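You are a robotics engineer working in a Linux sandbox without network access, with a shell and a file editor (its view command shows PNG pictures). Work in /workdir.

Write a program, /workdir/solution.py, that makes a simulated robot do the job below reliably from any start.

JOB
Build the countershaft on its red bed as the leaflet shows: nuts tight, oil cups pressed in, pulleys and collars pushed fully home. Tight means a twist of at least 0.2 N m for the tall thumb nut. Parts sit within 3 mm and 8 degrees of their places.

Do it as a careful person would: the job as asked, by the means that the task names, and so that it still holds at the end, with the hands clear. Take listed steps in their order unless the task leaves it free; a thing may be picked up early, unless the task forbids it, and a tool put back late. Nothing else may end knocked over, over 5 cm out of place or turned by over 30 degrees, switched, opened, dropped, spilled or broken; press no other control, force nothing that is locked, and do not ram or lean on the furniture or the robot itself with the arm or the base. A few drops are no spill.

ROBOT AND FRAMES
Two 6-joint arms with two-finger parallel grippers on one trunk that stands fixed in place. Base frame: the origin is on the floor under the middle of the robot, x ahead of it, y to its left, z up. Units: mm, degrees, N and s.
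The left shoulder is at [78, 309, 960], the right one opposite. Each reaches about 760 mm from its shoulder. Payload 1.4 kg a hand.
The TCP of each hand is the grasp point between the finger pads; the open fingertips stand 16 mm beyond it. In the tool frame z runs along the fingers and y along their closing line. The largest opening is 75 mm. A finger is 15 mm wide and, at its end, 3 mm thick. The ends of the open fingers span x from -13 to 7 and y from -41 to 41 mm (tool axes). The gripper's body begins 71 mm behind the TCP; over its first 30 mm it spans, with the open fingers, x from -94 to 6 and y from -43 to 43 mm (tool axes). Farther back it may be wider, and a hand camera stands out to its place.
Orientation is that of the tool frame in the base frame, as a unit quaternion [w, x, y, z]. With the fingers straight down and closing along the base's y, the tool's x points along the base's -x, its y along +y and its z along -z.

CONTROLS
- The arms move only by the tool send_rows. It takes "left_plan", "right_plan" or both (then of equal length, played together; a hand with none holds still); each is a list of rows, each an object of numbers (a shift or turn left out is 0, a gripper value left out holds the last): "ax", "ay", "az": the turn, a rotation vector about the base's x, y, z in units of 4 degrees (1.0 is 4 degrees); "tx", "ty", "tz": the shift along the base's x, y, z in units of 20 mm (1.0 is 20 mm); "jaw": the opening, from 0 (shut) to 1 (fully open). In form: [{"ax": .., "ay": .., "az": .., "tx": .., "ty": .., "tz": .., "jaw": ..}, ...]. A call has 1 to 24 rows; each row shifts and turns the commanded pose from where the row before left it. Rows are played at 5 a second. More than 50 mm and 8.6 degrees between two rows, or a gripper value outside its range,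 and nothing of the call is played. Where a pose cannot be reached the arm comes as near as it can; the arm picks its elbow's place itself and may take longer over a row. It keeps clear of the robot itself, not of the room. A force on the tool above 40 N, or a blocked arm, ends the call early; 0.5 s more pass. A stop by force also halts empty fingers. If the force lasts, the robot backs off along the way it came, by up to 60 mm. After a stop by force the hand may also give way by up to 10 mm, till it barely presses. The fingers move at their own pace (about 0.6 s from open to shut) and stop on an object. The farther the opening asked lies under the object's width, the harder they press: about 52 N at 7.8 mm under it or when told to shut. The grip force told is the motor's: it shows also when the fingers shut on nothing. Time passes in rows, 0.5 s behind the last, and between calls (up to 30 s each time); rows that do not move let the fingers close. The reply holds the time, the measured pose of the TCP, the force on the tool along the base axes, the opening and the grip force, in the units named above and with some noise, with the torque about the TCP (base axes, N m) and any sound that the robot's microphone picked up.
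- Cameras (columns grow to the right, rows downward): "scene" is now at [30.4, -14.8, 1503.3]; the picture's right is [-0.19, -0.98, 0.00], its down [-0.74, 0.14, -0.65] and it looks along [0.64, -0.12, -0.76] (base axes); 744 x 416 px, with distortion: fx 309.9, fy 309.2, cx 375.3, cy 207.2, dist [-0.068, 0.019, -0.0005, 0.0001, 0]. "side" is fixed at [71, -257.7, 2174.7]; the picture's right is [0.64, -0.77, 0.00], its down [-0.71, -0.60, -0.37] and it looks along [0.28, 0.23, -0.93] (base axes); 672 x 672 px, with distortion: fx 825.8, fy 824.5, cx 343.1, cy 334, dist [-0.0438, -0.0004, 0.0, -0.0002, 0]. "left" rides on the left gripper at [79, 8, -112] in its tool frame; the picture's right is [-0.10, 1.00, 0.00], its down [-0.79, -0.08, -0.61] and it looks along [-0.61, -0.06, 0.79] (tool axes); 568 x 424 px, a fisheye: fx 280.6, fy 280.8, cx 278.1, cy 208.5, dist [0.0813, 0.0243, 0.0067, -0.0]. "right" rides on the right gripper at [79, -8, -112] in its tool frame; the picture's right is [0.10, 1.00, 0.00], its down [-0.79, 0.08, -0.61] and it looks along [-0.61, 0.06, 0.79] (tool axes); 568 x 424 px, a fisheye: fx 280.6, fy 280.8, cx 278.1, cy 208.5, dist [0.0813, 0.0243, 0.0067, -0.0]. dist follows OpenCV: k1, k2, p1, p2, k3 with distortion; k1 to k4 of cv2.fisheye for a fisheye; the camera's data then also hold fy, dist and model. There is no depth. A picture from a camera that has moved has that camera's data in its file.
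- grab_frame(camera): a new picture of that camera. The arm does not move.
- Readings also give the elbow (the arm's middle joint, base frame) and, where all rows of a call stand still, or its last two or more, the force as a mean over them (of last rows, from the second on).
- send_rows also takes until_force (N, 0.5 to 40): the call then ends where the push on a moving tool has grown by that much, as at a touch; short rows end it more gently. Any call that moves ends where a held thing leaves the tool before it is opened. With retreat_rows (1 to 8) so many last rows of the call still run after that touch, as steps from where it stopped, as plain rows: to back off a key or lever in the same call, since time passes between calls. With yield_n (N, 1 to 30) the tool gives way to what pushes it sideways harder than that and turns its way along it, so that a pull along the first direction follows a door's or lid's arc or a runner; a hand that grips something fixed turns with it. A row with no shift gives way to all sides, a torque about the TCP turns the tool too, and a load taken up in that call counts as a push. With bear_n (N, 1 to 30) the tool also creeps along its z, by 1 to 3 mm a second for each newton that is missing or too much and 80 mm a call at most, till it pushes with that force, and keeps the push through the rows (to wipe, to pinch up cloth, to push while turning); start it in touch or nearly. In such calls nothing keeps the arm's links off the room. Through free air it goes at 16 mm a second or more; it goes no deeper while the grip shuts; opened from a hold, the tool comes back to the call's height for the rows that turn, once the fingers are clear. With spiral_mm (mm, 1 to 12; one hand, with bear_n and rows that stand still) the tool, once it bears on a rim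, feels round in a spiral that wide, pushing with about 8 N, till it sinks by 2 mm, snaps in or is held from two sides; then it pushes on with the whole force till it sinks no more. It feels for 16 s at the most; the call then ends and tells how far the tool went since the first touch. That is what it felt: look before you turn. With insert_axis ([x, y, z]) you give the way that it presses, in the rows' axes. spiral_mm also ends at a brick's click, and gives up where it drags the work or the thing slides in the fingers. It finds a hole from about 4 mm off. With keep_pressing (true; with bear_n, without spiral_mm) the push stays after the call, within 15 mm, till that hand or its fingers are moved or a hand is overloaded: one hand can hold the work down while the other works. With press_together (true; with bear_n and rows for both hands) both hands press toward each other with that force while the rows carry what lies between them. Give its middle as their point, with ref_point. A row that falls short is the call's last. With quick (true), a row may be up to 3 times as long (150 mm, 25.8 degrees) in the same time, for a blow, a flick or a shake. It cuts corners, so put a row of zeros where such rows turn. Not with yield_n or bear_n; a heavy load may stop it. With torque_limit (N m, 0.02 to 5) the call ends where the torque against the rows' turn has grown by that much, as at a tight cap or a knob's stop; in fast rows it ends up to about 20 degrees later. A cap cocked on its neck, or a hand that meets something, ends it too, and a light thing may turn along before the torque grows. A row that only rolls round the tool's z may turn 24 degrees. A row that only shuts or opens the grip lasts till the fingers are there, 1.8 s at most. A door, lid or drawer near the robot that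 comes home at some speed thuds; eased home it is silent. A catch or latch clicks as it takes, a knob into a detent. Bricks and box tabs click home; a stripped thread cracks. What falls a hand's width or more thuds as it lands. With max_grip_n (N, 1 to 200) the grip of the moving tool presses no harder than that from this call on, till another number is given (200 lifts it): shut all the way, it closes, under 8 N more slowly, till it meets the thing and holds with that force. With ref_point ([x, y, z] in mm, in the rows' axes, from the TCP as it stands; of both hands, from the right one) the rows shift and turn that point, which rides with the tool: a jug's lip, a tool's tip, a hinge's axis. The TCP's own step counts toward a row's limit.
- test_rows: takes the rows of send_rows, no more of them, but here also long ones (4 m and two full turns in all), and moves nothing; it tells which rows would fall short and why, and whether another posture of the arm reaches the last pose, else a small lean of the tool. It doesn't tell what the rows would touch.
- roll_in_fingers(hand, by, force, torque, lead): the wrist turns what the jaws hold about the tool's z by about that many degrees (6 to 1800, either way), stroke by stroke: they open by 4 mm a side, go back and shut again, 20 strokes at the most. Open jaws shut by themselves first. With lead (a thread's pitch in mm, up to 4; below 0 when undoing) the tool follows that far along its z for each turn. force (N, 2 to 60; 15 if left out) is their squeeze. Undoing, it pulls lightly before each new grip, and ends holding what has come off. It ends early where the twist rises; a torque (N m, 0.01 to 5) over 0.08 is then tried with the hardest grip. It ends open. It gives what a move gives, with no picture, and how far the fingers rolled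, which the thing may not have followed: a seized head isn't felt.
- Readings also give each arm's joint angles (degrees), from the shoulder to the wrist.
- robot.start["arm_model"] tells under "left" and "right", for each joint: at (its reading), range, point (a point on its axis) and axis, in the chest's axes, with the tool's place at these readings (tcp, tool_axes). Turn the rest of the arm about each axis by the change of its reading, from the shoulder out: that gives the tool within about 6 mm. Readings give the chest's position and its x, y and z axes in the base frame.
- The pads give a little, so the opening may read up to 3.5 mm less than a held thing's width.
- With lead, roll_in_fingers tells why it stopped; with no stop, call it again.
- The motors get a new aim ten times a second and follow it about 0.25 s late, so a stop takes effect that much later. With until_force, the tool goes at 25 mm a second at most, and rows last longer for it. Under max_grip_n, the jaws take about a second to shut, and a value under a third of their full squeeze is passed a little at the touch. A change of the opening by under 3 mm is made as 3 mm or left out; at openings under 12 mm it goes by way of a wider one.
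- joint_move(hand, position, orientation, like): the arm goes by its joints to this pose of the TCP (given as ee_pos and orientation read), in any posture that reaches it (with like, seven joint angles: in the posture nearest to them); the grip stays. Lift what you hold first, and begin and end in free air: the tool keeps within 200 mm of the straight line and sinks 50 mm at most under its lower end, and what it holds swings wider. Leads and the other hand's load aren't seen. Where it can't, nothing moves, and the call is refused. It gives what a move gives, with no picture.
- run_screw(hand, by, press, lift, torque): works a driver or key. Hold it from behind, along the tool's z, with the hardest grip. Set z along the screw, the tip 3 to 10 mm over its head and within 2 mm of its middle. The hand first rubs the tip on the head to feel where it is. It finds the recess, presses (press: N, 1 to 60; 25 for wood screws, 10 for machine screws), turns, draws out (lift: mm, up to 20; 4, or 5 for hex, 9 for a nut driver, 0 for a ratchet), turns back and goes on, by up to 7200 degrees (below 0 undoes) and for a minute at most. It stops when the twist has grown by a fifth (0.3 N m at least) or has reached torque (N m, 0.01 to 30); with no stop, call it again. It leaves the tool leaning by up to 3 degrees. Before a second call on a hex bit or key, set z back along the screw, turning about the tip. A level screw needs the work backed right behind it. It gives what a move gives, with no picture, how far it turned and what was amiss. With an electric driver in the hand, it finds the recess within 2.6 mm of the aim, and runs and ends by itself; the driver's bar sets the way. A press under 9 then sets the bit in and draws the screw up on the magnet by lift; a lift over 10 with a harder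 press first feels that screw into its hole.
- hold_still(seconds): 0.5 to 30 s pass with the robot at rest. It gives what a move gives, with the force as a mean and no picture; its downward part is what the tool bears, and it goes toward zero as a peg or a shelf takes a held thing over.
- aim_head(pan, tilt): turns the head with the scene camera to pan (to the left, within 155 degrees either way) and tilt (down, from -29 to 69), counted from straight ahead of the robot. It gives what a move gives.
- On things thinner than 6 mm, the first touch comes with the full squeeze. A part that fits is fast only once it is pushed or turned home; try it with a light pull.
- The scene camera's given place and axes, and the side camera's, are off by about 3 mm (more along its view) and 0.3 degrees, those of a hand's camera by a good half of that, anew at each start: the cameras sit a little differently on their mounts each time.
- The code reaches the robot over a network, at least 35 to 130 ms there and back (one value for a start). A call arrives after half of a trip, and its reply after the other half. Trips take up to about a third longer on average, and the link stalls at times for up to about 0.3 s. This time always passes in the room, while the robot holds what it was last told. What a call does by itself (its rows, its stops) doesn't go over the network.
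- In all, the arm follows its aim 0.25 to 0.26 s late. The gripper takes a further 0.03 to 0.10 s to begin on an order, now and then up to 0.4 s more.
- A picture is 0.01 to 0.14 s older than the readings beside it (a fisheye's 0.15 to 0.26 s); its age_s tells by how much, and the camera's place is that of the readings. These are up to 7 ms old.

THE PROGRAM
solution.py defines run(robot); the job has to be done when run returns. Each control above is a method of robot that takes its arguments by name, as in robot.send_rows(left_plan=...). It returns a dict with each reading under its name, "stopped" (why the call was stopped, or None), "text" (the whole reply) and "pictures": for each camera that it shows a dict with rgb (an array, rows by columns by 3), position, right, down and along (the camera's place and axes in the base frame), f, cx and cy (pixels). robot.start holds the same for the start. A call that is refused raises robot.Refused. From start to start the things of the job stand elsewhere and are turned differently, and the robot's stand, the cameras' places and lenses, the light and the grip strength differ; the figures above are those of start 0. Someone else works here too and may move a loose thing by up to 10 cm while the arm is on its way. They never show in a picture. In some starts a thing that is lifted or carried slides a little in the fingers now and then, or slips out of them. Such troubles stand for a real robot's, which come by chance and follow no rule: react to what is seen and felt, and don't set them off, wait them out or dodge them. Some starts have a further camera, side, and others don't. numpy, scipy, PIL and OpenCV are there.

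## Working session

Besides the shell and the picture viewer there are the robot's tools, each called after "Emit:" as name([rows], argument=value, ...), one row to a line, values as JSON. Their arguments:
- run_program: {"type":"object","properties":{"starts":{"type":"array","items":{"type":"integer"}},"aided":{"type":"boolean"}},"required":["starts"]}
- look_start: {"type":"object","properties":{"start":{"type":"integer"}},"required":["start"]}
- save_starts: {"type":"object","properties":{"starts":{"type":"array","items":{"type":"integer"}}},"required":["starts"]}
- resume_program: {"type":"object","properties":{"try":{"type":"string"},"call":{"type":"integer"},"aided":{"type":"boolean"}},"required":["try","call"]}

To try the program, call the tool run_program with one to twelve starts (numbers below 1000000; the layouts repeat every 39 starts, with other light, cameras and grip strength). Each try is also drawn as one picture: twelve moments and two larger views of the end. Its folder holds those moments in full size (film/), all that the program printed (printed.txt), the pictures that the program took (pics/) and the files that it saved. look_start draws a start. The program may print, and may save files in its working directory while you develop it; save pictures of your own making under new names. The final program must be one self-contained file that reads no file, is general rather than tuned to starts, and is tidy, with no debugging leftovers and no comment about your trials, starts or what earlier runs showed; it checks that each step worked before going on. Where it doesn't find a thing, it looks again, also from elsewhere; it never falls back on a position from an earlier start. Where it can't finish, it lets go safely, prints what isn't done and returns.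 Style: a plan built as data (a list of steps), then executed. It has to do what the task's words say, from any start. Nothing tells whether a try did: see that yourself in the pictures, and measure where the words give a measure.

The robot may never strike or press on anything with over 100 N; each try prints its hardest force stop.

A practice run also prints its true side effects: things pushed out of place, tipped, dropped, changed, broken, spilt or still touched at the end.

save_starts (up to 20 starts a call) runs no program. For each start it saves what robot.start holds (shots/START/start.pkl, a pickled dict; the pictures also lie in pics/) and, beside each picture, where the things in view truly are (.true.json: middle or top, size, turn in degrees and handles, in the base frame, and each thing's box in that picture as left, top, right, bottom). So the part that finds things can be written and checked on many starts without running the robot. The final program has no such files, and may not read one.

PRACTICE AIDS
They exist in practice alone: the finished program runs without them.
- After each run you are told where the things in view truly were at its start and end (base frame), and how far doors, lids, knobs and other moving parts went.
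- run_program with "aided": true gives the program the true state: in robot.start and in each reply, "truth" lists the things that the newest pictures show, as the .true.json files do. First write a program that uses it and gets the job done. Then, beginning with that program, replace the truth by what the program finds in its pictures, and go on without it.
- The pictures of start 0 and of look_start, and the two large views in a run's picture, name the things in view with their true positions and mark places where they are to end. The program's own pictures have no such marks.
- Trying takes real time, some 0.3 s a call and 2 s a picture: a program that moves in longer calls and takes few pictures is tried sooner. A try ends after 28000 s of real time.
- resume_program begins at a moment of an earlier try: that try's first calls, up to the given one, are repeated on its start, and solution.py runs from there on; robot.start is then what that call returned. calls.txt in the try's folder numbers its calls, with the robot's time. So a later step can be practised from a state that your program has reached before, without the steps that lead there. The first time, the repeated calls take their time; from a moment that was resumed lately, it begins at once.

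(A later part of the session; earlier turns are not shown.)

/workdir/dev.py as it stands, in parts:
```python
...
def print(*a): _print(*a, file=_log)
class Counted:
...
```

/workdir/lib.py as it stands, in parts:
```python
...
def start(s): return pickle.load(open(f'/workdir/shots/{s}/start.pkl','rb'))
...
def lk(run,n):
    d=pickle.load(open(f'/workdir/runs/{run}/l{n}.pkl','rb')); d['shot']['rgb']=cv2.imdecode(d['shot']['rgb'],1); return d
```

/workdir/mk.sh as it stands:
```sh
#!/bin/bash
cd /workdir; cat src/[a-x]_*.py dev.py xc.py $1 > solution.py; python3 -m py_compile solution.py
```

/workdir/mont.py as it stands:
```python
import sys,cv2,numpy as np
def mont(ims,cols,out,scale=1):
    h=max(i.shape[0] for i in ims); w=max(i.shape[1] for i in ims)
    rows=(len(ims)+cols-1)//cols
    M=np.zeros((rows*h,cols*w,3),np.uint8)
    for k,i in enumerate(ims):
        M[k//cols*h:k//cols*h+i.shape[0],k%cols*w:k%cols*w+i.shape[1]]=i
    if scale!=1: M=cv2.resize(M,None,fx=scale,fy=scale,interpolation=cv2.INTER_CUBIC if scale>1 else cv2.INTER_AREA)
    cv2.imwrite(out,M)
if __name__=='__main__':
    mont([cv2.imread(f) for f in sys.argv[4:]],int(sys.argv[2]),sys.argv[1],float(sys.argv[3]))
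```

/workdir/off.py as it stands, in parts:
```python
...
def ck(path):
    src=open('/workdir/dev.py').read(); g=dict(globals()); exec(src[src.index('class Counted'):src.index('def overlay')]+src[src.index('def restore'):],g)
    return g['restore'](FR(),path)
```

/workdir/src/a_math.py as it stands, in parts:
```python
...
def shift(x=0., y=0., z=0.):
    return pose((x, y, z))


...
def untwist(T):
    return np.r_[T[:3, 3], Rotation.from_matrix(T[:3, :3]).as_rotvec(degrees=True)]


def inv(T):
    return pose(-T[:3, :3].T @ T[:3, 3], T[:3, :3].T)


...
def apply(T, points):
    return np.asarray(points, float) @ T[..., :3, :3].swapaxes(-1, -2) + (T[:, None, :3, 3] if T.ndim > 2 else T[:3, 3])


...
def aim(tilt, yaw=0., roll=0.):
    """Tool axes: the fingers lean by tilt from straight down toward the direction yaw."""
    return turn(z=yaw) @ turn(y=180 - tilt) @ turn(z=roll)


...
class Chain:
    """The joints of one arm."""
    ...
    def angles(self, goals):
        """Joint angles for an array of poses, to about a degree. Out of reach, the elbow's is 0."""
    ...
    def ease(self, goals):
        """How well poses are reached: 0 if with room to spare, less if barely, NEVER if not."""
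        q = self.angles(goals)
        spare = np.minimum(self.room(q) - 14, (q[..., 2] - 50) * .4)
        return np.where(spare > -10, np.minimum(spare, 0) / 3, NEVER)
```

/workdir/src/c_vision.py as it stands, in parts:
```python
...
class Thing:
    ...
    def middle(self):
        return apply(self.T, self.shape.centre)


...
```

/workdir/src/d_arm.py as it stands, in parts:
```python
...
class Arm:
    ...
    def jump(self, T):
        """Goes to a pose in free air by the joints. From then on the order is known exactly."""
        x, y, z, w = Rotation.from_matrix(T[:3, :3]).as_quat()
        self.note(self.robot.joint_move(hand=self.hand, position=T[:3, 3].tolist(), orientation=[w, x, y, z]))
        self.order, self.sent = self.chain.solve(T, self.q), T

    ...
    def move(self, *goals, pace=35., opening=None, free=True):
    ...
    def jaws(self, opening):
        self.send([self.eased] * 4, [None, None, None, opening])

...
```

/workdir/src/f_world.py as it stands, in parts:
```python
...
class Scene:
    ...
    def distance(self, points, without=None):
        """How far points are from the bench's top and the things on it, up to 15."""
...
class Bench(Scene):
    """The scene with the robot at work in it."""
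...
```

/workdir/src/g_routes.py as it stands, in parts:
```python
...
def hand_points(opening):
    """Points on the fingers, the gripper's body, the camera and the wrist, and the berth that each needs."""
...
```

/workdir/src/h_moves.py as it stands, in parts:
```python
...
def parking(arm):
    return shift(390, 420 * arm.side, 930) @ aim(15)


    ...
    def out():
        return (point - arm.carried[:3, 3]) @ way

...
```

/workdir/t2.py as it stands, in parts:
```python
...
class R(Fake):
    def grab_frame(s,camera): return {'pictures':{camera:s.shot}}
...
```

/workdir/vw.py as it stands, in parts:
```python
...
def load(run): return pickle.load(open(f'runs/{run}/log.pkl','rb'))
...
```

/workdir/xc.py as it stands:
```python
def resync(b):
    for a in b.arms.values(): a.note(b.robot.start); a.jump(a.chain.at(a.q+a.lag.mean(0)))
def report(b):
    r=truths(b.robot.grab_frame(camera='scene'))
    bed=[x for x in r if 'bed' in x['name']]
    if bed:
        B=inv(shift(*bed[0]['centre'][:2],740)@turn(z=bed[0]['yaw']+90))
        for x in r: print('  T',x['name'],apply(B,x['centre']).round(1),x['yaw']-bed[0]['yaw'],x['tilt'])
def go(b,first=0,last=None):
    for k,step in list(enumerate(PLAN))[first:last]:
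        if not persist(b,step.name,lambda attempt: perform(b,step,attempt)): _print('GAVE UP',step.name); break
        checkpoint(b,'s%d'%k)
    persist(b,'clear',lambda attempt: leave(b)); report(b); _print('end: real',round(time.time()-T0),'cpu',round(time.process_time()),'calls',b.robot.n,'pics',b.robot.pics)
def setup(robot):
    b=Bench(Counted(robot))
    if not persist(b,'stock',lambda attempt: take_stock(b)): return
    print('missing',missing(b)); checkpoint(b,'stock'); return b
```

```bash
cd /workdir; cut -c1-230 runs/033_start22/log.txt | grep -v "    grip\|    held\|fit False" | tail -n +8
```

```text
CHECKPOINT held call 676 clock 1361.2 real 22
METHOD 7 1.2 1.5 0
  look 143 c680 l m0.76 d [-1.7  1.  -2.7 -0.3  0.6  0.1] p 1.0
   air        out 16.29 down -12.81 side  1.63 rot [-0.4  8.1 -0.4] lag [ 1.2  1.9 -0.4 -2.3 -0.1  0.8] c 681
   reached    out 15.68 down -12.71 side  2.02 rot [-0.4  8.1 -0.7] lag [ 1.4  1.8  1.3 -3.  -1.3  1.1] c 685
   touch      out 10.09 down -17.40 side  2.73 rot [-0.7  9.8 -1.1] lag [ 1.   0.8  0.5 -0.9 -0.8  0.6] c 686
   ramp 1.0   out  7.34 down -16.91 side  2.31 rot [-1.   9.2 -1.2] lag [ 1.5  0.9  0.8 -1.3 -2.1  0.3] c 687
   ramp 1.9   out  6.34 down -16.67 side  2.92 rot [-0.6  9.1 -1.3] lag [ 1.4  1.1  1.2 -1.5 -2.5  0.6] c 688
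   ramp 2.9   out  6.18 down -16.57 side  3.19 rot [-0.5  9.  -1.2] lag [ 1.5  1.4  1.2 -1.4 -2.8  0.7] c 689
   ramp 3.8   out  5.56 down -16.07 side  3.18 rot [-0.6  8.8 -1.2] lag [ 1.5  1.6  1.5 -1.6 -3.1  0.5] c 690
   ramp 4.8   out  5.21 down -15.72 side  3.58 rot [-0.6  8.5 -1. ] lag [ 1.6  2.1  1.2 -1.1 -3.2  0.6] c 691
   ramp 5.8   out  5.05 down -15.50 side  3.45 rot [-0.6  8.4 -1. ] lag [ 1.7  2.3  1.4 -1.2 -3.5  0.6] c 692
   ramp 6.7   out  4.88 down -15.13 side  3.22 rot [-0.7  8.1 -1. ] lag [ 1.8  2.7  1.4 -1.1 -3.7  0.5] c 693
   ramp 7.7   out  4.60 down -14.42 side  3.07 rot [-0.9  7.6 -1. ] lag [ 1.9  2.9  1.5 -1.1 -3.5  0.5] c 694
  look 144 c695 l m0.69 d [ 0.   1.7  1.2  0.5 -0.1  0.2] p 1.0
      true brass spacer ring [672.0, 170.0, 821.0]
   seen       out  6.31 down -15.76 side  3.21 rot [-0.8  8.2 -1. ] lag [ 1.9  2.9  1.5 -1.1 -3.5  0.5] c 695
METHOD 7 0 1.5 0
  look 145 c697 l m0.69 d [-1.2 -2.4  0.9  0.  -0.1 -0. ] p -1.0
   air        out  4.16 down -15.39 side  4.75 rot [ 0.2  6.9 -0.4] lag [ 0.3  2.3 -0.1 -3.1  0.5  0.6] c 698
   reached    out  4.30 down -15.38 side  4.96 rot [ 0.2  7.1 -0.3] lag [ 0.5  2.7  0.9 -3.3  0.4  0.7] c 702
   touch      out  4.73 down -16.39 side  5.07 rot [ 0.2  7.7 -0.4] lag [0.7 0.8 0.7 0.2 0.  0.8] c 703
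   ramp 1.0   out  3.38 down -16.27 side  4.64 rot [ 0.2  7.4 -0.5] lag [ 1.3  1.1  0.7  0.2 -1.5  0.7] c 704
   ramp 1.9   out  3.13 down -16.39 side  4.54 rot [ 0.   7.4 -0.5] lag [ 1.3  1.4  0.8  0.1 -1.9  0.5] c 705
   ramp 2.9   out  2.97 down -16.12 side  4.37 rot [ 0.1  7.4 -0.5] lag [ 1.3  1.6  1.   0.1 -2.2  0.6] c 706
   ramp 3.8   out  3.00 down -15.86 side  4.54 rot [ 0.   7.3 -0.4] lag [ 1.4  1.9  1.1  0.2 -2.5  0.5] c 707
   ramp 4.8   out  2.93 down -15.69 side  4.52 rot [ 0.   7.2 -0.4] lag [ 1.4  2.2  1.2  0.2 -2.7  0.6] c 708
   ramp 5.8   out  2.43 down -15.53 side  4.21 rot [ 0.1  7.2 -0.5] lag [ 1.4  2.4  1.4  0.  -3.1  0.6] c 709
   ramp 6.7   out  2.19 down -15.51 side  4.39 rot [ 0.   7.1 -0.5] lag [ 1.4  2.7  1.5  0.1 -3.5  0.5] c 710
   ramp 7.7   out  2.03 down -15.17 side  4.78 rot [ 0.1  6.7 -0.5] lag [ 1.6  3.   1.6  0.1 -3.4  0.7] c 711
  look 146 c712 l m0.69 d [ 0.8  2.8  0.1  0.3 -0.1  0.3] p 1.0
      true brass spacer ring [674.0, 168.0, 820.0]
   seen       out  5.11 down -15.05 side  4.63 rot [-0.   7.1 -0.5] lag [ 1.6  3.   1.6  0.1 -3.4  0.7] c 712
METHOD 0 1.2 1.5 0
  look 147 c714 l m0.70 d [-0.2 -2.2 -1.2 -0.2 -0.1 -0.1] p -1.0
   air        out  4.73 down -3.34 side  0.96 rot [0.2 0.1 0.2] lag [ 0.3  0.9 -0.5  0.5  0.3  0.6] c 715
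   reached    out  3.68 down -0.18 side -0.32 rot [ 0.1  0.3 -0.1] lag [ 0.2 -1.7  1.3 -1.1  0.1 -0.5] c 719
   touch      out  2.08 down  0.25 side -1.26 rot [-0.3  0.5 -0.2] lag [ 0.5 -1.   0.6 -0.8  0.3  0.3] c 720
   ramp 1.0   out -2.26 down -0.37 side -1.45 rot [ 0.   0.3 -0.3] lag [ 0.8 -0.6  0.5 -0.9 -1.3  0.3] c 721
   ramp 1.9   out -2.89 down  0.47 side -1.70 rot [ 0.3  0.2 -0.1] lag [ 0.8 -0.2  0.1 -0.2 -1.5  0.5] c 722
   ramp 2.9   out -3.15 down  0.51 side -1.49 rot [ 0.3  0.1 -0.1] lag [ 0.8  0.1  0.2 -0.2 -1.7  0.5] c 723
   ramp 3.8   out -3.18 down  0.86 side -1.83 rot [ 0.5  0.1 -0.2] lag [ 0.9  0.3  0.4 -0.3 -1.9  0.7] c 724
   ramp 4.8   out -3.22 down  0.99 side -1.62 rot [ 0.6  0.  -0.1] lag [ 0.9  0.6  0.4 -0.1 -2.1  0.8] c 725
   ramp 5.8   out -3.66 down  1.28 side -1.08 rot [ 0.6 -0.1  0.1] lag [ 0.9  0.9  0.5  0.1 -2.3  0.8] c 726
   ramp 6.7   out -3.87 down  1.79 side -2.12 rot [ 0.5 -0.1  0.1] lag [ 0.9  1.3  0.2  0.4 -2.6  0.7] c 727
   ramp 7.7   out -3.80 down  1.47 side -1.72 rot [ 0.6 -0.2 -0.2] lag [ 1.   1.3  1.  -0.4 -2.8  0.8] c 728
  look 148 c729 l m0.68 d [ 0.3  2.2  1.3  0.3 -0.2  0.3] p 1.0
      true brass spacer ring [674.0, 160.0, 804.0]
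   seen       out -1.54 down  0.30 side -1.14 rot [ 0.7  0.2 -0.1] lag [ 1.   1.3  1.  -0.4 -2.8  0.8] c 729
METHOD 7 1.2 1.5 1.5
  look 149 c731 l m0.76 d [-0.  -1.2 -0.6 -0.4  0.1 -0.1] p 1.0
   air        out 16.43 down -8.15 side -1.33 rot [ 0.1  8.5 -1.1] lag [ 1.1  1.2 -0.2 -2.4 -0.6  1.1] c 732
   reached    out 12.28 down -4.94 side -4.24 rot [-0.3  7.9 -1.3] lag [ 1.1  1.  -0.5 -2.2 -1.2  0.8] c 736
   touch      out 10.32 down -7.81 side -5.20 rot [-0.7  9.2 -1.8] lag [ 1.1  0.8  0.  -0.4 -0.4  0.7] c 737
   ramp 1.0   out  7.36 down -7.93 side -5.83 rot [-1.2  9.1 -2. ] lag [ 1.5  0.9  0.5 -1.1 -2.2 -0.1] c 738
   ramp 1.9   out  6.82 down -7.59 side -5.62 rot [-0.7  9.  -1.9] lag [ 1.5  1.3  0.3 -0.7 -2.5  0.3] c 739
   ramp 2.9   out  6.48 down -7.63 side -5.30 rot [-0.6  8.9 -2.1] lag [ 1.5  1.4  0.9 -1.2 -2.9  0.4] c 740
   ramp 3.8   out  6.49 down -7.61 side -4.84 rot [-0.5  8.8 -2.1] lag [ 1.5  1.6  1.2 -1.4 -3.2  0.5] c 741
   ramp 4.8   out  6.29 down -7.41 side -5.01 rot [-0.5  8.8 -1.9] lag [ 1.6  2.   0.9 -1.  -3.6  0.5] c 742
   ramp 5.8   out  5.98 down -7.14 side -5.22 rot [-0.7  8.7 -1.8] lag [ 1.6  2.5  0.6 -0.7 -3.9  0.4] c 743
   ramp 6.7   out  5.39 down -6.34 side -5.30 rot [-0.5  8.3 -1.8] lag [ 1.7  2.7  0.7 -0.7 -4.   0.6] c 744
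   ramp 7.7   out  5.24 down -6.47 side -4.80 rot [-0.4  8.2 -1.8] lag [ 1.7  2.9  1.  -0.9 -4.3  0.6] c 745
  look 150 c746 l m0.74 d [ 0.1  1.7  0.1  0.2 -0.   0.1] p 1.0
      true brass spacer ring [670.0, 171.0, 809.0]
   seen       out  7.00 down -6.49 side -5.02 rot [-0.4  8.3 -1.8] lag [ 1.7  2.9  1.  -0.9 -4.3  0.6] c 746
METHOD 7 1.2 1.5 -1.5
  look 151 c748 l m0.78 d [-0.9 -2.6 -0.7 -0.2  0.1 -0.2] p -1.0
   air        out 12.11 down -4.46 side -4.97 rot [-0.2  8.  -1. ] lag [ 0.8  0.7  0.  -1.  -0.2  0.6] c 749
   reached    out 11.39 down -4.05 side -4.25 rot [-0.2  7.8 -0.6] lag [ 1.   0.8  0.6 -1.7 -1.1  0.9] c 753
   touch      out 12.15 down -6.89 side -5.77 rot [-0.8  9.5 -1. ] lag [ 1.1  0.9 -0.3 -0.1 -0.7  0.6] c 754
   ramp 1.0   out  8.60 down -6.43 side -7.17 rot [-1.5  8.9 -1.2] lag [ 1.6  1.1 -0.1 -0.5 -2.1 -0.2] c 755
   ramp 1.9   out  6.93 down -6.92 side -6.38 rot [-1.2  8.9 -1.3] lag [ 1.5  1.3  0.3 -0.9 -2.5 -0.1] c 756
   ramp 2.9   out  6.53 down -6.40 side -6.16 rot [-1.   8.8 -1.3] lag [ 1.5  1.5  0.5 -0.8 -2.8  0.1] c 757
   ramp 3.8   out  6.48 down -6.56 side -6.24 rot [-1.   8.7 -1.3] lag [ 1.5  1.8  0.6 -0.9 -3.2  0. ] c 758
   ramp 4.8   out  6.34 down -6.18 side -6.19 rot [-0.9  8.6 -1.4] lag [ 1.6  2.   0.9 -1.1 -3.5  0.1] c 759
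   ramp 5.8   out  6.23 down -5.71 side -6.09 rot [-0.8  8.5 -1.1] lag [ 1.6  2.5  0.4 -0.4 -3.7  0.2] c 760
   ramp 6.7   out  5.85 down -5.70 side -6.16 rot [-0.8  8.4 -1.2] lag [ 1.7  2.7  0.8 -0.7 -4.   0.2] c 761
   ramp 7.7   out  5.29 down -5.53 side -5.57 rot [-0.7  8.2 -1.3] lag [ 1.7  2.8  1.3 -1.1 -4.3  0.3] c 762
  look 152 c763 l m0.79 d [ 0.6  2.9  1.   0.3 -0.   0.2] p 1.0
      true brass spacer ring [670.0, 172.0, 808.0]
   seen       out  8.26 down -6.38 side -5.32 rot [-0.7  8.6 -1.4] lag [ 1.7  2.8  1.3 -1.1 -4.3  0.3] c 763
METHOD 7 2 2.5 1.5
  look 153 c765 l m0.78 d [-0.7 -2.4 -0.5 -0.3 -0.  -0.2] p -1.0
   air        out 10.92 down -5.51 side -4.40 rot [-0.1  7.5 -1.6] lag [ 0.8  1.  -0.3 -1.6  0.1  0.7] c 766
   reached    out 10.39 down -4.73 side -4.10 rot [-0.2  7.5 -1.4] lag [ 1.   1.2  0.6 -2.4 -0.8  0.7] c 770
   touch      out 10.13 down -7.20 side -5.93 rot [-0.5  8.9 -1.8] lag [ 1.   0.9 -0.4 -0.1 -0.5  0.7] c 771
   ramp 1.0   out  5.79 down -6.96 side -5.60 rot [-0.4  8.5 -1.9] lag [ 1.8  1.1 -0.1 -0.4 -3.   0.5] c 772
   ramp 1.9   out  5.44 down -7.41 side -4.98 rot [-0.3  8.4 -2.3] lag [ 1.8  0.9  1.3 -1.8 -3.3  0.5] c 773
   ramp 2.9   out  4.83 down -7.14 side -5.17 rot [-0.3  8.3 -2.3] lag [ 1.8  1.3  1.2 -1.6 -3.6  0.5] c 774
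   ramp 3.8   out  4.41 down -6.61 side -4.95 rot [-0.2  8.1 -1.8] lag [ 1.8  1.9  0.3 -0.5 -3.8  0.6] c 775
   ramp 4.8   out  4.19 down -6.55 side -4.69 rot [-0.1  8.  -2. ] lag [ 1.9  2.   0.9 -1.1 -4.1  0.7] c 776
   ramp 5.8   out  4.22 down -6.45 side -5.28 rot [-0.1  7.9 -2.3] lag [ 1.9  2.2  1.3 -1.5 -4.5  0.7] c 777
   ramp 6.7   out  3.64 down -5.78 side -4.75 rot [-0.1  7.6 -1.9] lag [ 2.   2.6  1.  -0.9 -4.5  0.8] c 778
   ramp 7.7   out  3.51 down -5.44 side -5.18 rot [ 0.   7.6 -2. ] lag [ 2.   2.8  1.1 -1.  -4.9  0.9] c 779
  look 154 c780 l m0.77 d [ 1.   2.5  1.1  0.2 -0.1  0.1] p 1.0
      true brass spacer ring [670.0, 170.0, 809.0]
   seen       out  6.26 down -6.10 side -4.50 rot [ 0.1  7.9 -2. ] lag [ 2.   2.8  1.1 -1.  -4.9  0.9] c 780
METHOD 12 1.2 1.5 -1.5
  look 155 c782 l m0.77 d [-0.9 -2.7 -0.9 -0.3  0.1 -0.2] p 1.0
   air        out  9.65 down -12.63 side -4.36 rot [ 0.4 12.7 -1.9] lag [ 0.7  1.8 -0.2 -4.  -0.   0.9] c 783
   reached    out  9.21 down -12.48 side -4.22 rot [ 0.2 12.8 -1.8] lag [ 0.8  2.2  1.  -4.1 -1.2  0.9] c 787
   touch      out  5.27 down -16.05 side -5.43 rot [-0.1 14.  -2.3] lag [ 0.6  0.9 -0.2 -0.5 -0.4  0.3] c 788
   ramp 1.0   out  3.81 down -15.41 side -5.66 rot [-0.4 13.8 -2.4] lag [ 1.2  1.   0.3 -1.  -2.1 -0.1] c 789
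   ramp 1.9   out  3.73 down -15.24 side -6.09 rot [-0.5 13.8 -2.4] lag [ 1.2  1.2  0.4 -1.1 -2.6 -0.2] c 790
   ramp 2.9   out  3.37 down -14.93 side -5.97 rot [-0.6 13.6 -2.3] lag [ 1.2  1.6  0.4 -1.  -2.9 -0.2] c 791
   ramp 3.8   out  2.93 down -14.73 side -6.14 rot [-0.7 13.4 -2.4] lag [ 1.3  1.8  0.6 -1.2 -3.3 -0.3] c 792
   ramp 4.8   out  3.06 down -14.43 side -6.36 rot [-0.8 13.2 -2.6] lag [ 1.4  1.9  1.1 -1.6 -3.5 -0.4] c 793
   ramp 5.8   out  2.45 down -13.96 side -6.40 rot [-1.  12.7 -2.5] lag [ 1.5  2.3  1.2 -1.7 -3.4 -0.5] c 794
   ramp 6.7   out  1.99 down -13.66 side -6.23 rot [-1.  12.6 -2.6] lag [ 1.5  2.5  1.4 -1.9 -3.8 -0.5] c 795
   ramp 7.7   out  1.87 down -12.59 side -6.60 rot [-1.1 12.2 -2.8] lag [ 1.6  2.5  2.1 -2.4 -3.9 -0.5] c 796
  look 156 c797 l m0.74 d [ 0.2  2.1  1.2  0.2 -0.1  0.1] p 1.0
      true brass spacer ring [664.0, 169.0, 814.0]
   seen       out  4.03 down -13.75 side -6.41 rot [-1.1 12.5 -2.8] lag [ 1.6  2.5  2.1 -2.4 -3.9 -0.5] c 797
METHOD 4 1.2 1 1
  look 157 c799 l m0.76 d [-0.3 -2.2 -1.7 -0.1 -0.  -0.1] p -1.0
   air        out  8.51 down -2.50 side -3.20 rot [-0.2  4.8 -0.7] lag [ 0.5  0.7 -0.5 -0.2 -0.2  0.4] c 800
   reached    out  6.28 down -2.00 side -2.83 rot [-0.2  4.2 -0.8] lag [ 0.7 -1.1  0.6 -1.5 -0.5  0.5] c 804
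   touch      out  3.45 down -1.18 side -4.39 rot [-0.2  4.5 -0.8] lag [ 0.6 -1.   0.2 -0.5  0.2  0.7] c 805
   ramp 1.0   out  2.36 down -1.52 side -4.57 rot [-0.1  4.6 -0.8] lag [ 0.9 -0.6  0.2 -0.5 -1.1  0.6] c 806
   ramp 1.9   out  0.59 down -1.66 side -4.48 rot [-0.1  4.4 -0.7] lag [ 0.9 -0.2  0.  -0.3 -1.3  0.5] c 807
   ramp 2.9   out -0.08 down -1.07 side -4.79 rot [-0.2  4.1 -0.8] lag [ 0.9  0.1  0.1 -0.2 -1.3  0.5] c 808
   ramp 3.8   out -0.91 down -0.93 side -5.11 rot [-0.1  3.9 -0.8] lag [ 0.9  0.4  0.2 -0.3 -1.6  0.5] c 809
   ramp 4.8   out -1.11 down -0.96 side -5.09 rot [-0.2  3.9 -0.8] lag [ 0.9  0.7  0.3 -0.3 -1.8  0.4] c 810
   ramp 5.8   out -1.12 down -0.66 side -5.30 rot [-0.   3.9 -0.9] lag [ 0.9  0.9  0.5 -0.4 -2.2  0.6] c 811
   ramp 6.7   out -1.42 down -0.62 side -4.76 rot [-0.1  3.5 -0.9] lag [ 1.1  1.1  0.9 -0.7 -2.1  0.5] c 812
   ramp 7.7   out -1.70 down -0.16 side -4.77 rot [-0.1  3.4 -0.9] lag [ 1.1  1.4  1.  -0.5 -2.3  0.6] c 813
  look 158 c814 l m0.73 d [ 0.6  1.8  0.8  0.2 -0.   0.1] p 1.0
      true brass spacer ring [671.0, 163.0, 804.0]
   seen       out  0.19 down -0.78 side -4.46 rot [-0.1  3.6 -0.9] lag [ 1.1  1.4  1.  -0.5 -2.3  0.6] c 814
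CHECKPOINT end call 814 clock 1586.1 real 1220
```

```bash
cd /workdir; cat lib.py | head -20; cat > t6.py <<'E'
from off import *
b=ck('runs/033_start22/held.ck'); arm=b.arms['left']
print('grip',untwist(arm.grip))
for run,ns in (('033_start22',(144,146,148,150,152,156,158)),('032_start22',(146,147,149,159,161,164))):
  for n in ns:
    d=lk(run,n); pts,berth=hand_points(d['opening']); P=apply(d['after'],pts); dist=b.distance(P); k=np.argsort(dist)[:2]
    print(run,n,[(pts[i].round(),dist[i].round(1)) for i in k],[ (t.kind,apply(inv(d['after']),apply(t.T,(0,0,t.shape.corners[:,2].max()))).round()) for t in b.things if t.kind in('nut','oil cup') and t.middle[1]>40])
E
python3 t6.py; ls runs/033_start22/film
```

```text
import glob,pickle,json,sys
exec(''.join(open(f).read() for f in sorted(glob.glob('/workdir/src/[a-x]_*.py'))))
from mont import mont
np.set_printoptions(precision=2,suppress=True,linewidth=200)
def start(s): return pickle.load(open(f'/workdir/shots/{s}/start.pkl','rb'))
def toolpose(rd,h):
    o=rd[h+'_orientation']; return pose(rd[h+'_ee_pos'],Rotation.from_quat(list(o[1:])+[o[0]]).as_matrix())
def lk(run,n):
    d=pickle.load(open(f'/workdir/runs/{run}/l{n}.pkl','rb')); d['shot']['rgb']=cv2.imdecode(d['shot']['rgb'],1); return d
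grip [   3.13   -0.05    9.4  -110.43 -110.13  -29.22]
033_start22 144 [(array([ -6., -12.,  16.]), np.float64(5.4)), (array([ -6., -13.,  16.]), np.float64(6.2))] [('nut', array([-76.,  43.,  -7.])), ('nut', array([-71.,  -9., -37.])), ('oil cup', array([-73.,  21., -29.]))]
033_start22 146 [(array([ -6., -12.,  16.]), np.float64(4.1)), (array([ -6., -13.,  16.]), np.float64(4.9))] [('nut', array([-74.,  42.,  -6.])), ('nut', array([-71.,  -9., -36.])), ('oil cup', array([-72.,  21., -28.]))]
033_start22 148 [(array([-14.,  12.,   8.]), np.float64(2.2)), (array([-10.,  12.,  12.]), np.float64(3.0))] [('nut', array([-68.,  49., -11.])), ('nut', array([-69.,  -2., -42.])), ('oil cup', array([-69.,  28., -34.]))]
033_start22 150 [(array([-10.,  12.,  12.]), np.float64(0.0)), (array([-10.,  14.,  12.]), np.float64(1.0))] [('nut', array([-75.,  51., -17.])), ('nut', array([-70.,  -1., -46.])), ('oil cup', array([-72.,  30., -38.]))]
033_start22 152 [(array([-14.,  12.,   8.]), np.float64(2.0)), (array([-10.,  12.,  12.]), np.float64(2.0))] [('nut', array([-76.,  51., -17.])), ('nut', array([-71.,  -1., -46.])), ('oil cup', array([-73.,  30., -39.]))]
033_start22 156 [(array([-6., 12., 16.]), np.float64(2.4)), (array([-6., 13., 16.]), np.float64(2.4))] [('nut', array([-72.,  51., -15.])), ('nut', array([-65.,  -1., -43.])), ('oil cup', array([-67.,  29., -36.]))]
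033_start22 158 [(array([-10.,  12.,  12.]), np.float64(0.0)), (array([-14.,  12.,   8.]), np.float64(0.0))] [('nut', array([-69.,  51., -14.])), ('nut', array([-68.,  -1., -44.])), ('oil cup', array([-69.,  30., -36.]))]
032_start22 146 [(array([-14.,  12.,   8.]), np.float64(0.0)), (array([-4., 12.,  8.]), np.float64(0.0))] [('nut', array([-69.,  51., -15.])), ('nut', array([-69.,  -1., -45.])), ('oil cup', array([-69.,  30., -37.]))]
032_start22 147 [(array([-14.,  12.,   8.]), np.float64(2.2)), (array([-4., 12.,  8.]), np.float64(2.2))] [('nut', array([-68.,  50., -13.])), ('nut', array([-68.,  -1., -44.])), ('oil cup', array([-68.,  29., -36.]))]
032_start22 149 [(array([-14.,  12.,   8.]), np.float64(2.8)), (array([-4., 12.,  8.]), np.float64(2.8))] [('nut', array([-68.,  49., -12.])), ('nut', array([-69.,  -2., -42.])), ('oil cup', array([-69.,  28., -34.]))]
032_start22 159 [(array([-10.,  12.,  12.]), np.float64(3.2)), (array([-14.,  12.,   8.]), np.float64(3.6))] [('nut', array([-69.,  49., -10.])), ('nut', array([-70.,  -3., -41.])), ('oil cup', array([-69.,  28., -33.]))]
032_start22 161 [(array([-10.,  12.,  12.]), np.float64(4.1)), (array([-10., -12.,  12.]), np.float64(4.1))] [('nut', array([-69.,  48.,  -7.])), ('nut', array([-70.,  -4., -38.])), ('oil cup', array([-70.,  27., -30.]))]
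032_start22 164 [(array([-10.,  12.,  12.]), np.float64(4.1)), (array([-2., 12., 12.]), np.float64(4.1))] [('nut', array([-69.,  48.,  -7.])), ('nut', array([-70.,  -3., -39.])), ('oil cup', array([-70.,  27., -30.]))]
00_1342s.png
01_1342s.png
02_1414s.png
03_1414s.png
04_1414s.png
05_1491s.png
06_1491s.png
07_1571s.png
08_1571s.png
09_1571s.png
10_1586s.png
11_1586s.png
```

View /workdir/runs/033_start22/film.png

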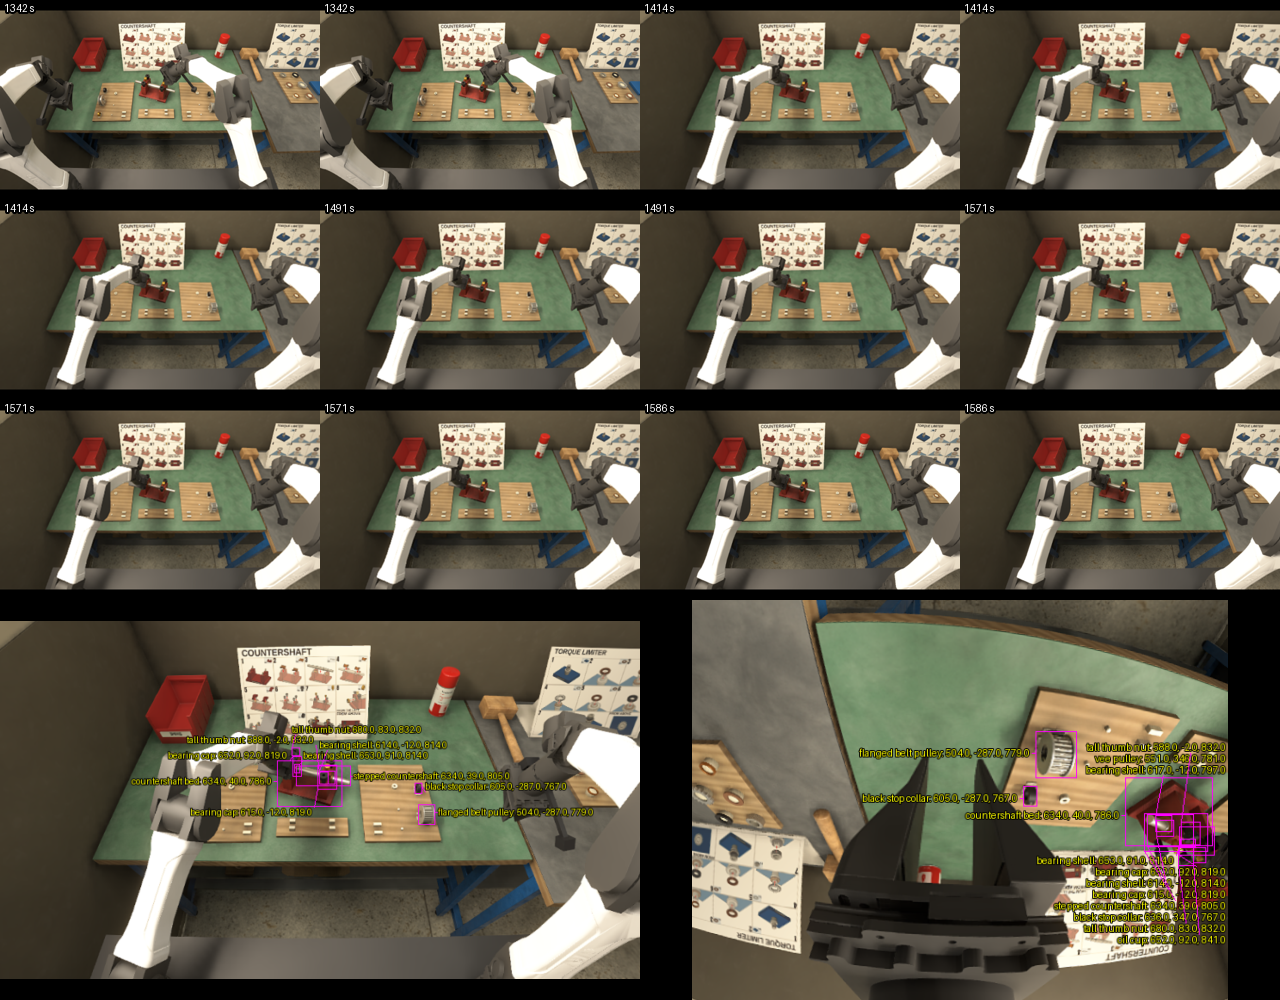

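```bash
cd /workdir; cat > x13.py <<'E'
def run(robot):
    b=Bench(Counted(robot)); L,R=b.arms['left'],b.arms['right']; out=[]
    C=np.array([480,60,1010.])
    for yaw,roll,op,tilt in ((45,-90,25,70),(45,-45,25,70),(45,0,25,70),(45,0,75,70),(45,-90,75,70),(45,-90,0,70),(45,-90,25,85)):
        TL=shift(*(C-[0,0,45]))@aim(0,yaw,roll)
        TR=shift(*C)@aim(tilt,yaw)@shift(.3*230-79,0,112-.95*230)
        try:
            L.jump(TL); L.jaws(op); R.jump(TR)
        except Exception as e: print(yaw,roll,e); continue
        r=b.robot.grab_frame(camera='right'); s=b.robot.grab_frame(camera='scene')
        out.append((r['pictures']['right'],s['pictures']['scene'],L.tool,R.tool,R.mount,L.opening))
    pickle.dump(out,open('hand.pkl','wb'))
E
./mk.sh x13.py
```

```text
(no output)
```

Emit:
run_program(starts=[0])

```text
start 0: the program ran to its end; ended at 1 s after 7 calls; force stops 0; side effects: none; picture: runs/034_start0/film.png
truly, at the start (base frame, mm): countershaft bed middle [587.0, 4.0, 786.0], turned -92.0 degrees; bearing shell middle [465.0, 212.0, 765.0], turned -90.0 degrees; bearing shell middle [530.0, 212.0, 761.0], turned -90.0 degrees; bearing cap middle [615.0, 212.0, 765.0], turned -90.0 degrees; bearing shell middle [465.0, -152.0, 765.0], turned -90.0 degrees; bearing shell middle [530.0, -152.0, 761.0], turned -90.0 degrees; bearing cap middle [615.0, -152.0, 765.0], turned -90.0 degrees; stepped countershaft middle [479.0, 27.0, 774.0], turned -87.0 degrees; brass spacer ring middle [465.0, 348.0, 765.0], turned -90.0 degrees; vee pulley middle [551.0, 348.0, 781.0], turned -90.0 degrees; black stop collar middle [636.0, 348.0, 767.0], turned -90.0 degrees; flanged belt pulley middle [499.0, -288.0, 779.0], turned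 -90.0 degrees; black stop collar middle [600.0, -288.0, 767.0], turned -90.0 degrees; tall thumb nut middle [465.0, 280.0, 766.0], turned -90.0 degrees; tall thumb nut middle [530.0, 280.0, 766.0], turned -90.0 degrees; oil cup middle [615.0, 280.0, 769.0], turned -90.0 degrees
truly, at the end (base frame, mm): countershaft bed middle [587.0, 4.0, 786.0], turned -92.0 degrees; bearing shell middle [465.0, 212.0, 765.0], turned -90.0 degrees; bearing shell middle [530.0, 212.0, 761.0], turned -90.0 degrees; bearing cap middle [615.0, 212.0, 765.0], turned -90.0 degrees; bearing shell middle [465.0, -152.0, 765.0], turned -90.0 degrees; bearing shell middle [530.0, -152.0, 761.0], turned -90.0 degrees; bearing cap middle [615.0, -152.0, 765.0], turned -90.0 degrees; stepped countershaft middle [479.0, 27.0, 774.0], turned -87.0 degrees; brass spacer ring middle [465.0, 348.0, 765.0], turned -90.0 degrees; vee pulley middle [551.0, 348.0, 781.0], turned -90.0 degrees; black stop collar middle [636.0, 348.0, 767.0], turned -90.0 degrees; flanged belt pulley middle [499.0, -288.0, 779.0], turned -90.0 degrees; black stop collar middle [600.0, -288.0, 767.0], turned -90.0 degrees; tall thumb nut middle [465.0, 280.0, 766.0], turned -90.0 degrees; tall thumb nut middle [530.0, 280.0, 766.0], turned -90.0 degrees; oil cup middle [615.0, 280.0, 769.0], turned -90.0 degrees
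```

```bash
cd /workdir; cat runs/034_start0/log.txt | cut -c1-250; python3 - <<'E'
from off import *
o=pickle.load(open('runs/034_start0/hand.pkl','rb'))
mont([x[0]['rgb'][::-1,::-1,::-1] for x in o],3,'v/m.jpg',1)
E
```

```text
45 -90 it found no way there; nothing moved
45 -45 it found no way there; nothing moved
45 0 it found no way there; nothing moved
45 0 it found no way there; nothing moved
45 -90 it found no way there; nothing moved
45 -90 it found no way there; nothing moved
45 -90 it found no way there; nothing movedTraceback (most recent call last):
  File "<stdin>", line 3, in <module>
  File "/workdir/mont.py", line 3, in mont
    h=max(i.shape[0] for i in ims); w=max(i.shape[1] for i in ims)
ValueError: max() iterable argument is empty
```

View /workdir/v/m.jpg

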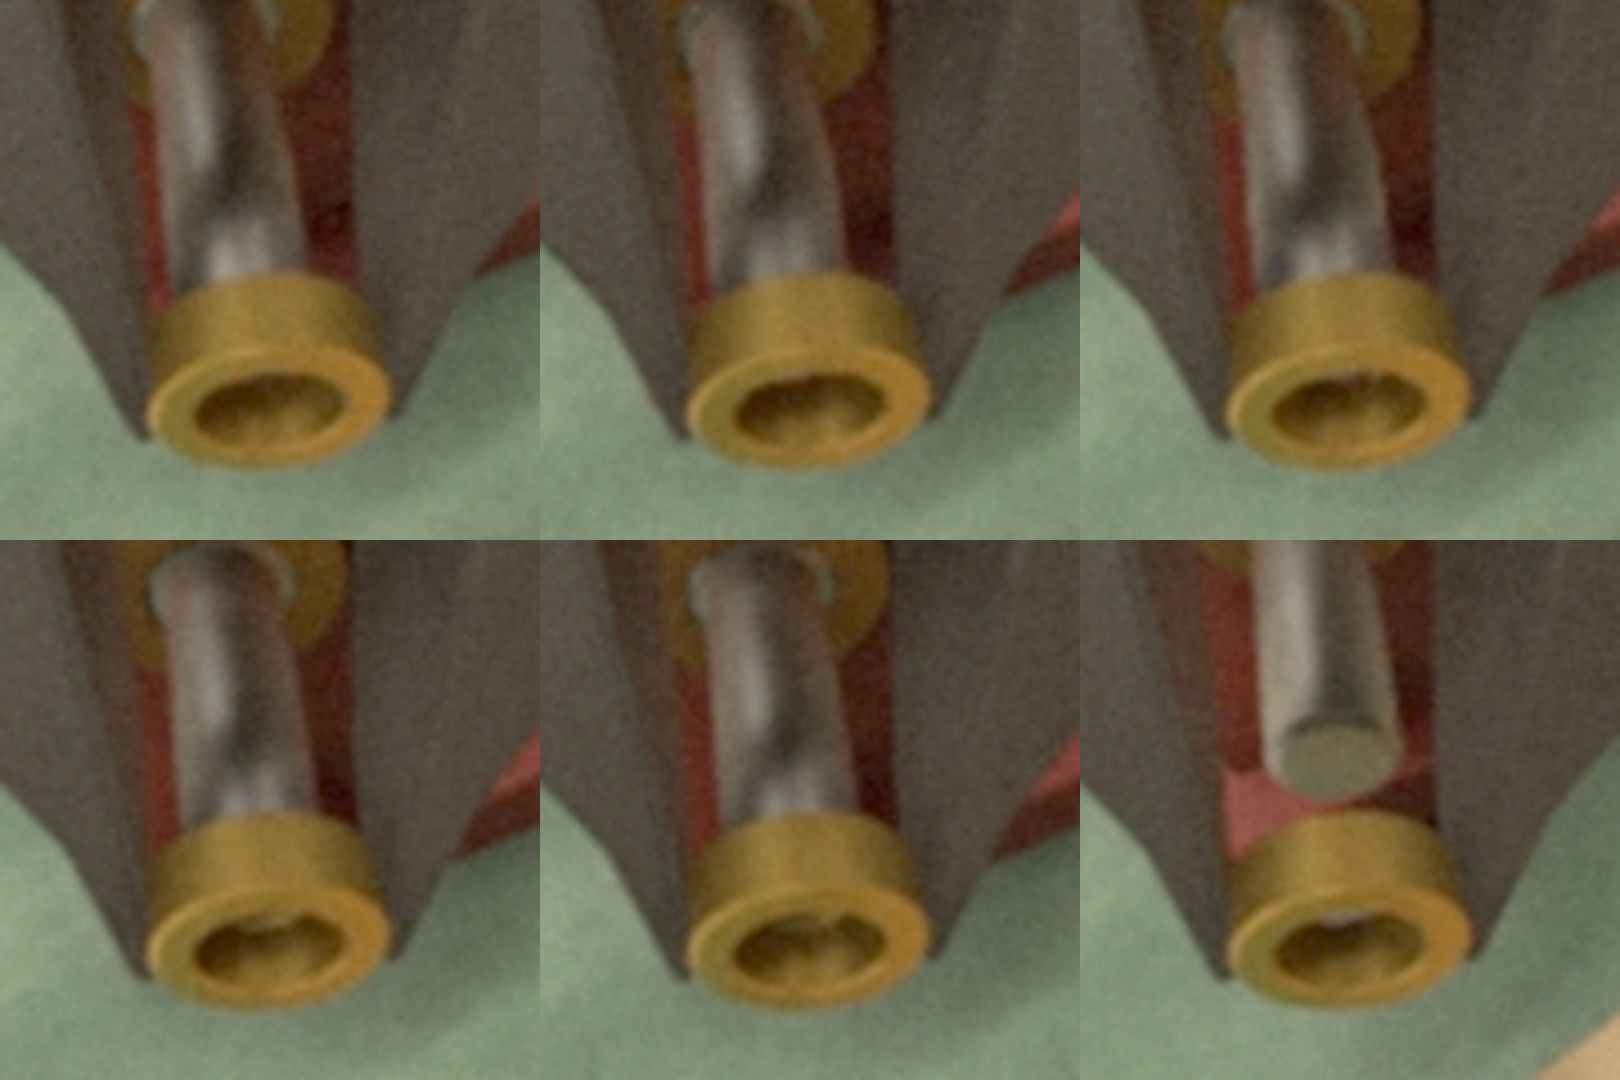

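```bash
cd /workdir; cat > x13.py <<'E'
def run(robot):
    b=Bench(Counted(robot)); L,R=b.arms['left'],b.arms['right']; out=[]
    C=np.array([560,20,930.])
    R.jump(parking(R)); L.jump(parking(L))
    for roll,op in ((-45,25),(-45,75),(0,25),(0,75),(-80,25),(40,25)):
        TL=shift(*(C-[0,0,45]))@aim(0,0,roll)
        opts=[shift(*C)@aim(t,y)@shift(.3*230-79,0,112-.95*230) for t in (70,60,50) for y in (70,60,50,40)]
        TR=[T for T in opts if R.body.ease(T[None])[0]>-2][0]
        print(L.body.ease(TL[None]),TR)
        try:
            L.move(TL,free=False); L.jaws(op); R.move(TR,free=False)
        except Exception as e: print(roll,e); continue
        r=b.robot.grab_frame(camera='right'); s=b.robot.grab_frame(camera='scene')
        out.append((r['pictures']['right'],s['pictures']['scene'],L.tool,R.tool,R.mount,L.opening))
    pickle.dump(out,open('hand.pkl','wb'))
E
./mk.sh x13.py; python3 - <<'E'
from off import *
st=start(0); L,R=Chain(st,'left'),Chain(st,'right'); C=np.array([560,20,930.])
print([L.ease((shift(*(C-[0,0,45]))@aim(0,0,r))[None]) for r in (-80,-45,0,40)])
for t in (70,60,50): print([R.ease((shift(*C)@aim(t,y)@shift(.3*230-79,0,112-.95*230))[None]) for y in (70,60,50,40)])
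E
```

```text
[array([-inf]), array([-inf]), array([-inf]), array([-inf])]
[array([0.]), array([0.]), array([0.]), array([0.])]
[array([0.]), array([0.]), array([0.]), array([0.])]
[array([0.]), array([0.]), array([0.]), array([0.])]
```

```bash
cd /workdir; sed -i 's/C=np.array(\[560,20,930.\])/C=np.array([500,60,900.])/; s/@aim(0,0,roll)/@aim(15,-20,roll)/' x13.py; ./mk.sh x13.py; python3 - <<'E'
from off import *
st=start(0); L,R=Chain(st,'left'),Chain(st,'right'); C=np.array([500,60,900.]); print(L.limits)
print([(L.ease((shift(*(C-[0,0,45]))@aim(15,-20,r))[None]),L.angles((shift(*(C-[0,0,45]))@aim(15,-20,r))[None]).round()) for r in (-80,-45,0,40)])
for t in (70,60,50): print([R.ease((shift(*C)@aim(t,y)@shift(.3*230-79,0,112-.95*230))[None]) for y in (70,60,50,40)])
E
```

```text
[[-148.  173.]
 [ -88.  118.]
 [   2.  175.]
 [ -88.   88.]
 [   2.  178.]
 [-118.  118.]]
[(array([0.]), array([[24., 42., 76., 46., 91., 84.]])), (array([0.]), array([[25., 48., 65., 52., 91., 50.]])), (array([0.]), array([[29., 53., 56., 57., 92.,  8.]])), (array([0.]), array([[ 32.,  51.,  59.,  55.,  93., -28.]]))]
[array([0.]), array([0.]), array([0.]), array([0.])]
[array([0.]), array([0.]), array([0.]), array([0.])]
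[array([0.]), array([0.]), array([0.]), array([0.])]
```

Emit:
run_program(starts=[0])

```text
start 0: the program ran to its end; ended at 44 s after 33 calls; force stops 0; side effects: none; picture: runs/035_start0/film.png
truly, at the start (base frame, mm): countershaft bed middle [587.0, 4.0, 786.0], turned -92.0 degrees; bearing shell middle [465.0, 212.0, 765.0], turned -90.0 degrees; bearing shell middle [530.0, 212.0, 761.0], turned -90.0 degrees; bearing cap middle [615.0, 212.0, 765.0], turned -90.0 degrees; bearing shell middle [465.0, -152.0, 765.0], turned -90.0 degrees; bearing shell middle [530.0, -152.0, 761.0], turned -90.0 degrees; bearing cap middle [615.0, -152.0, 765.0], turned -90.0 degrees; stepped countershaft middle [479.0, 27.0, 774.0], turned -87.0 degrees; brass spacer ring middle [465.0, 348.0, 765.0], turned -90.0 degrees; vee pulley middle [551.0, 348.0, 781.0], turned -90.0 degrees; black stop collar middle [636.0, 348.0, 767.0], turned -90.0 degrees; flanged belt pulley middle [499.0, -288.0, 779.0], turned -90.0 degrees; black stop collar middle [600.0, -288.0, 767.0], turned -90.0 degrees; tall thumb nut middle [465.0, 280.0, 766.0], turned -90.0 degrees; tall thumb nut middle [530.0, 280.0, 766.0], turned -90.0 degrees; oil cup middle [615.0, 280.0, 769.0], turned -90.0 degrees
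truly, at the end (base frame, mm): countershaft bed middle [587.0, 4.0, 786.0], turned -92.0 degrees; bearing shell middle [465.0, 212.0, 765.0], turned -90.0 degrees; bearing shell middle [530.0, 212.0, 761.0], turned -90.0 degrees; bearing cap middle [615.0, 212.0, 765.0], turned -90.0 degrees; bearing shell middle [465.0, -152.0, 765.0], turned -90.0 degrees; bearing shell middle [530.0, -152.0, 761.0], turned -90.0 degrees; bearing cap middle [615.0, -152.0, 765.0], turned -90.0 degrees; stepped countershaft middle [479.0, 27.0, 774.0], turned -87.0 degrees; brass spacer ring middle [465.0, 348.0, 765.0], turned -90.0 degrees; vee pulley middle [551.0, 348.0, 781.0], turned -90.0 degrees; black stop collar middle [636.0, 348.0, 767.0], turned -90.0 degrees; flanged belt pulley middle [499.0, -288.0, 779.0], turned -90.0 degrees; black stop collar middle [600.0, -288.0, 767.0], turned -90.0 degrees; tall thumb nut middle [465.0, 280.0, 766.0], turned -90.0 degrees; tall thumb nut middle [530.0, 280.0, 766.0], turned -90.0 degrees; oil cup middle [615.0, 280.0, 769.0], turned -90.0 degrees
```

```bash
cd /workdir; grep -v "^ \[" runs/035_start0/log.txt | cut -c1-250; python3 - <<'E'
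from off import *
o=pickle.load(open('runs/035_start0/hand.pkl','rb'))
mont([x[0]['rgb'][::-1,::-1,::-1] for x in o],3,'v/m.jpg',1)
E
```

```text
[0.] [[ -0.12  -0.94   0.32 466.94]
[0.] [[ -0.12  -0.94   0.32 466.94]
[0.] [[ -0.12  -0.94   0.32 466.94]
[0.] [[ -0.12  -0.94   0.32 466.94]
[0.] [[ -0.12  -0.94   0.32 466.94]
[0.] [[ -0.12  -0.94   0.32 466.94]
```

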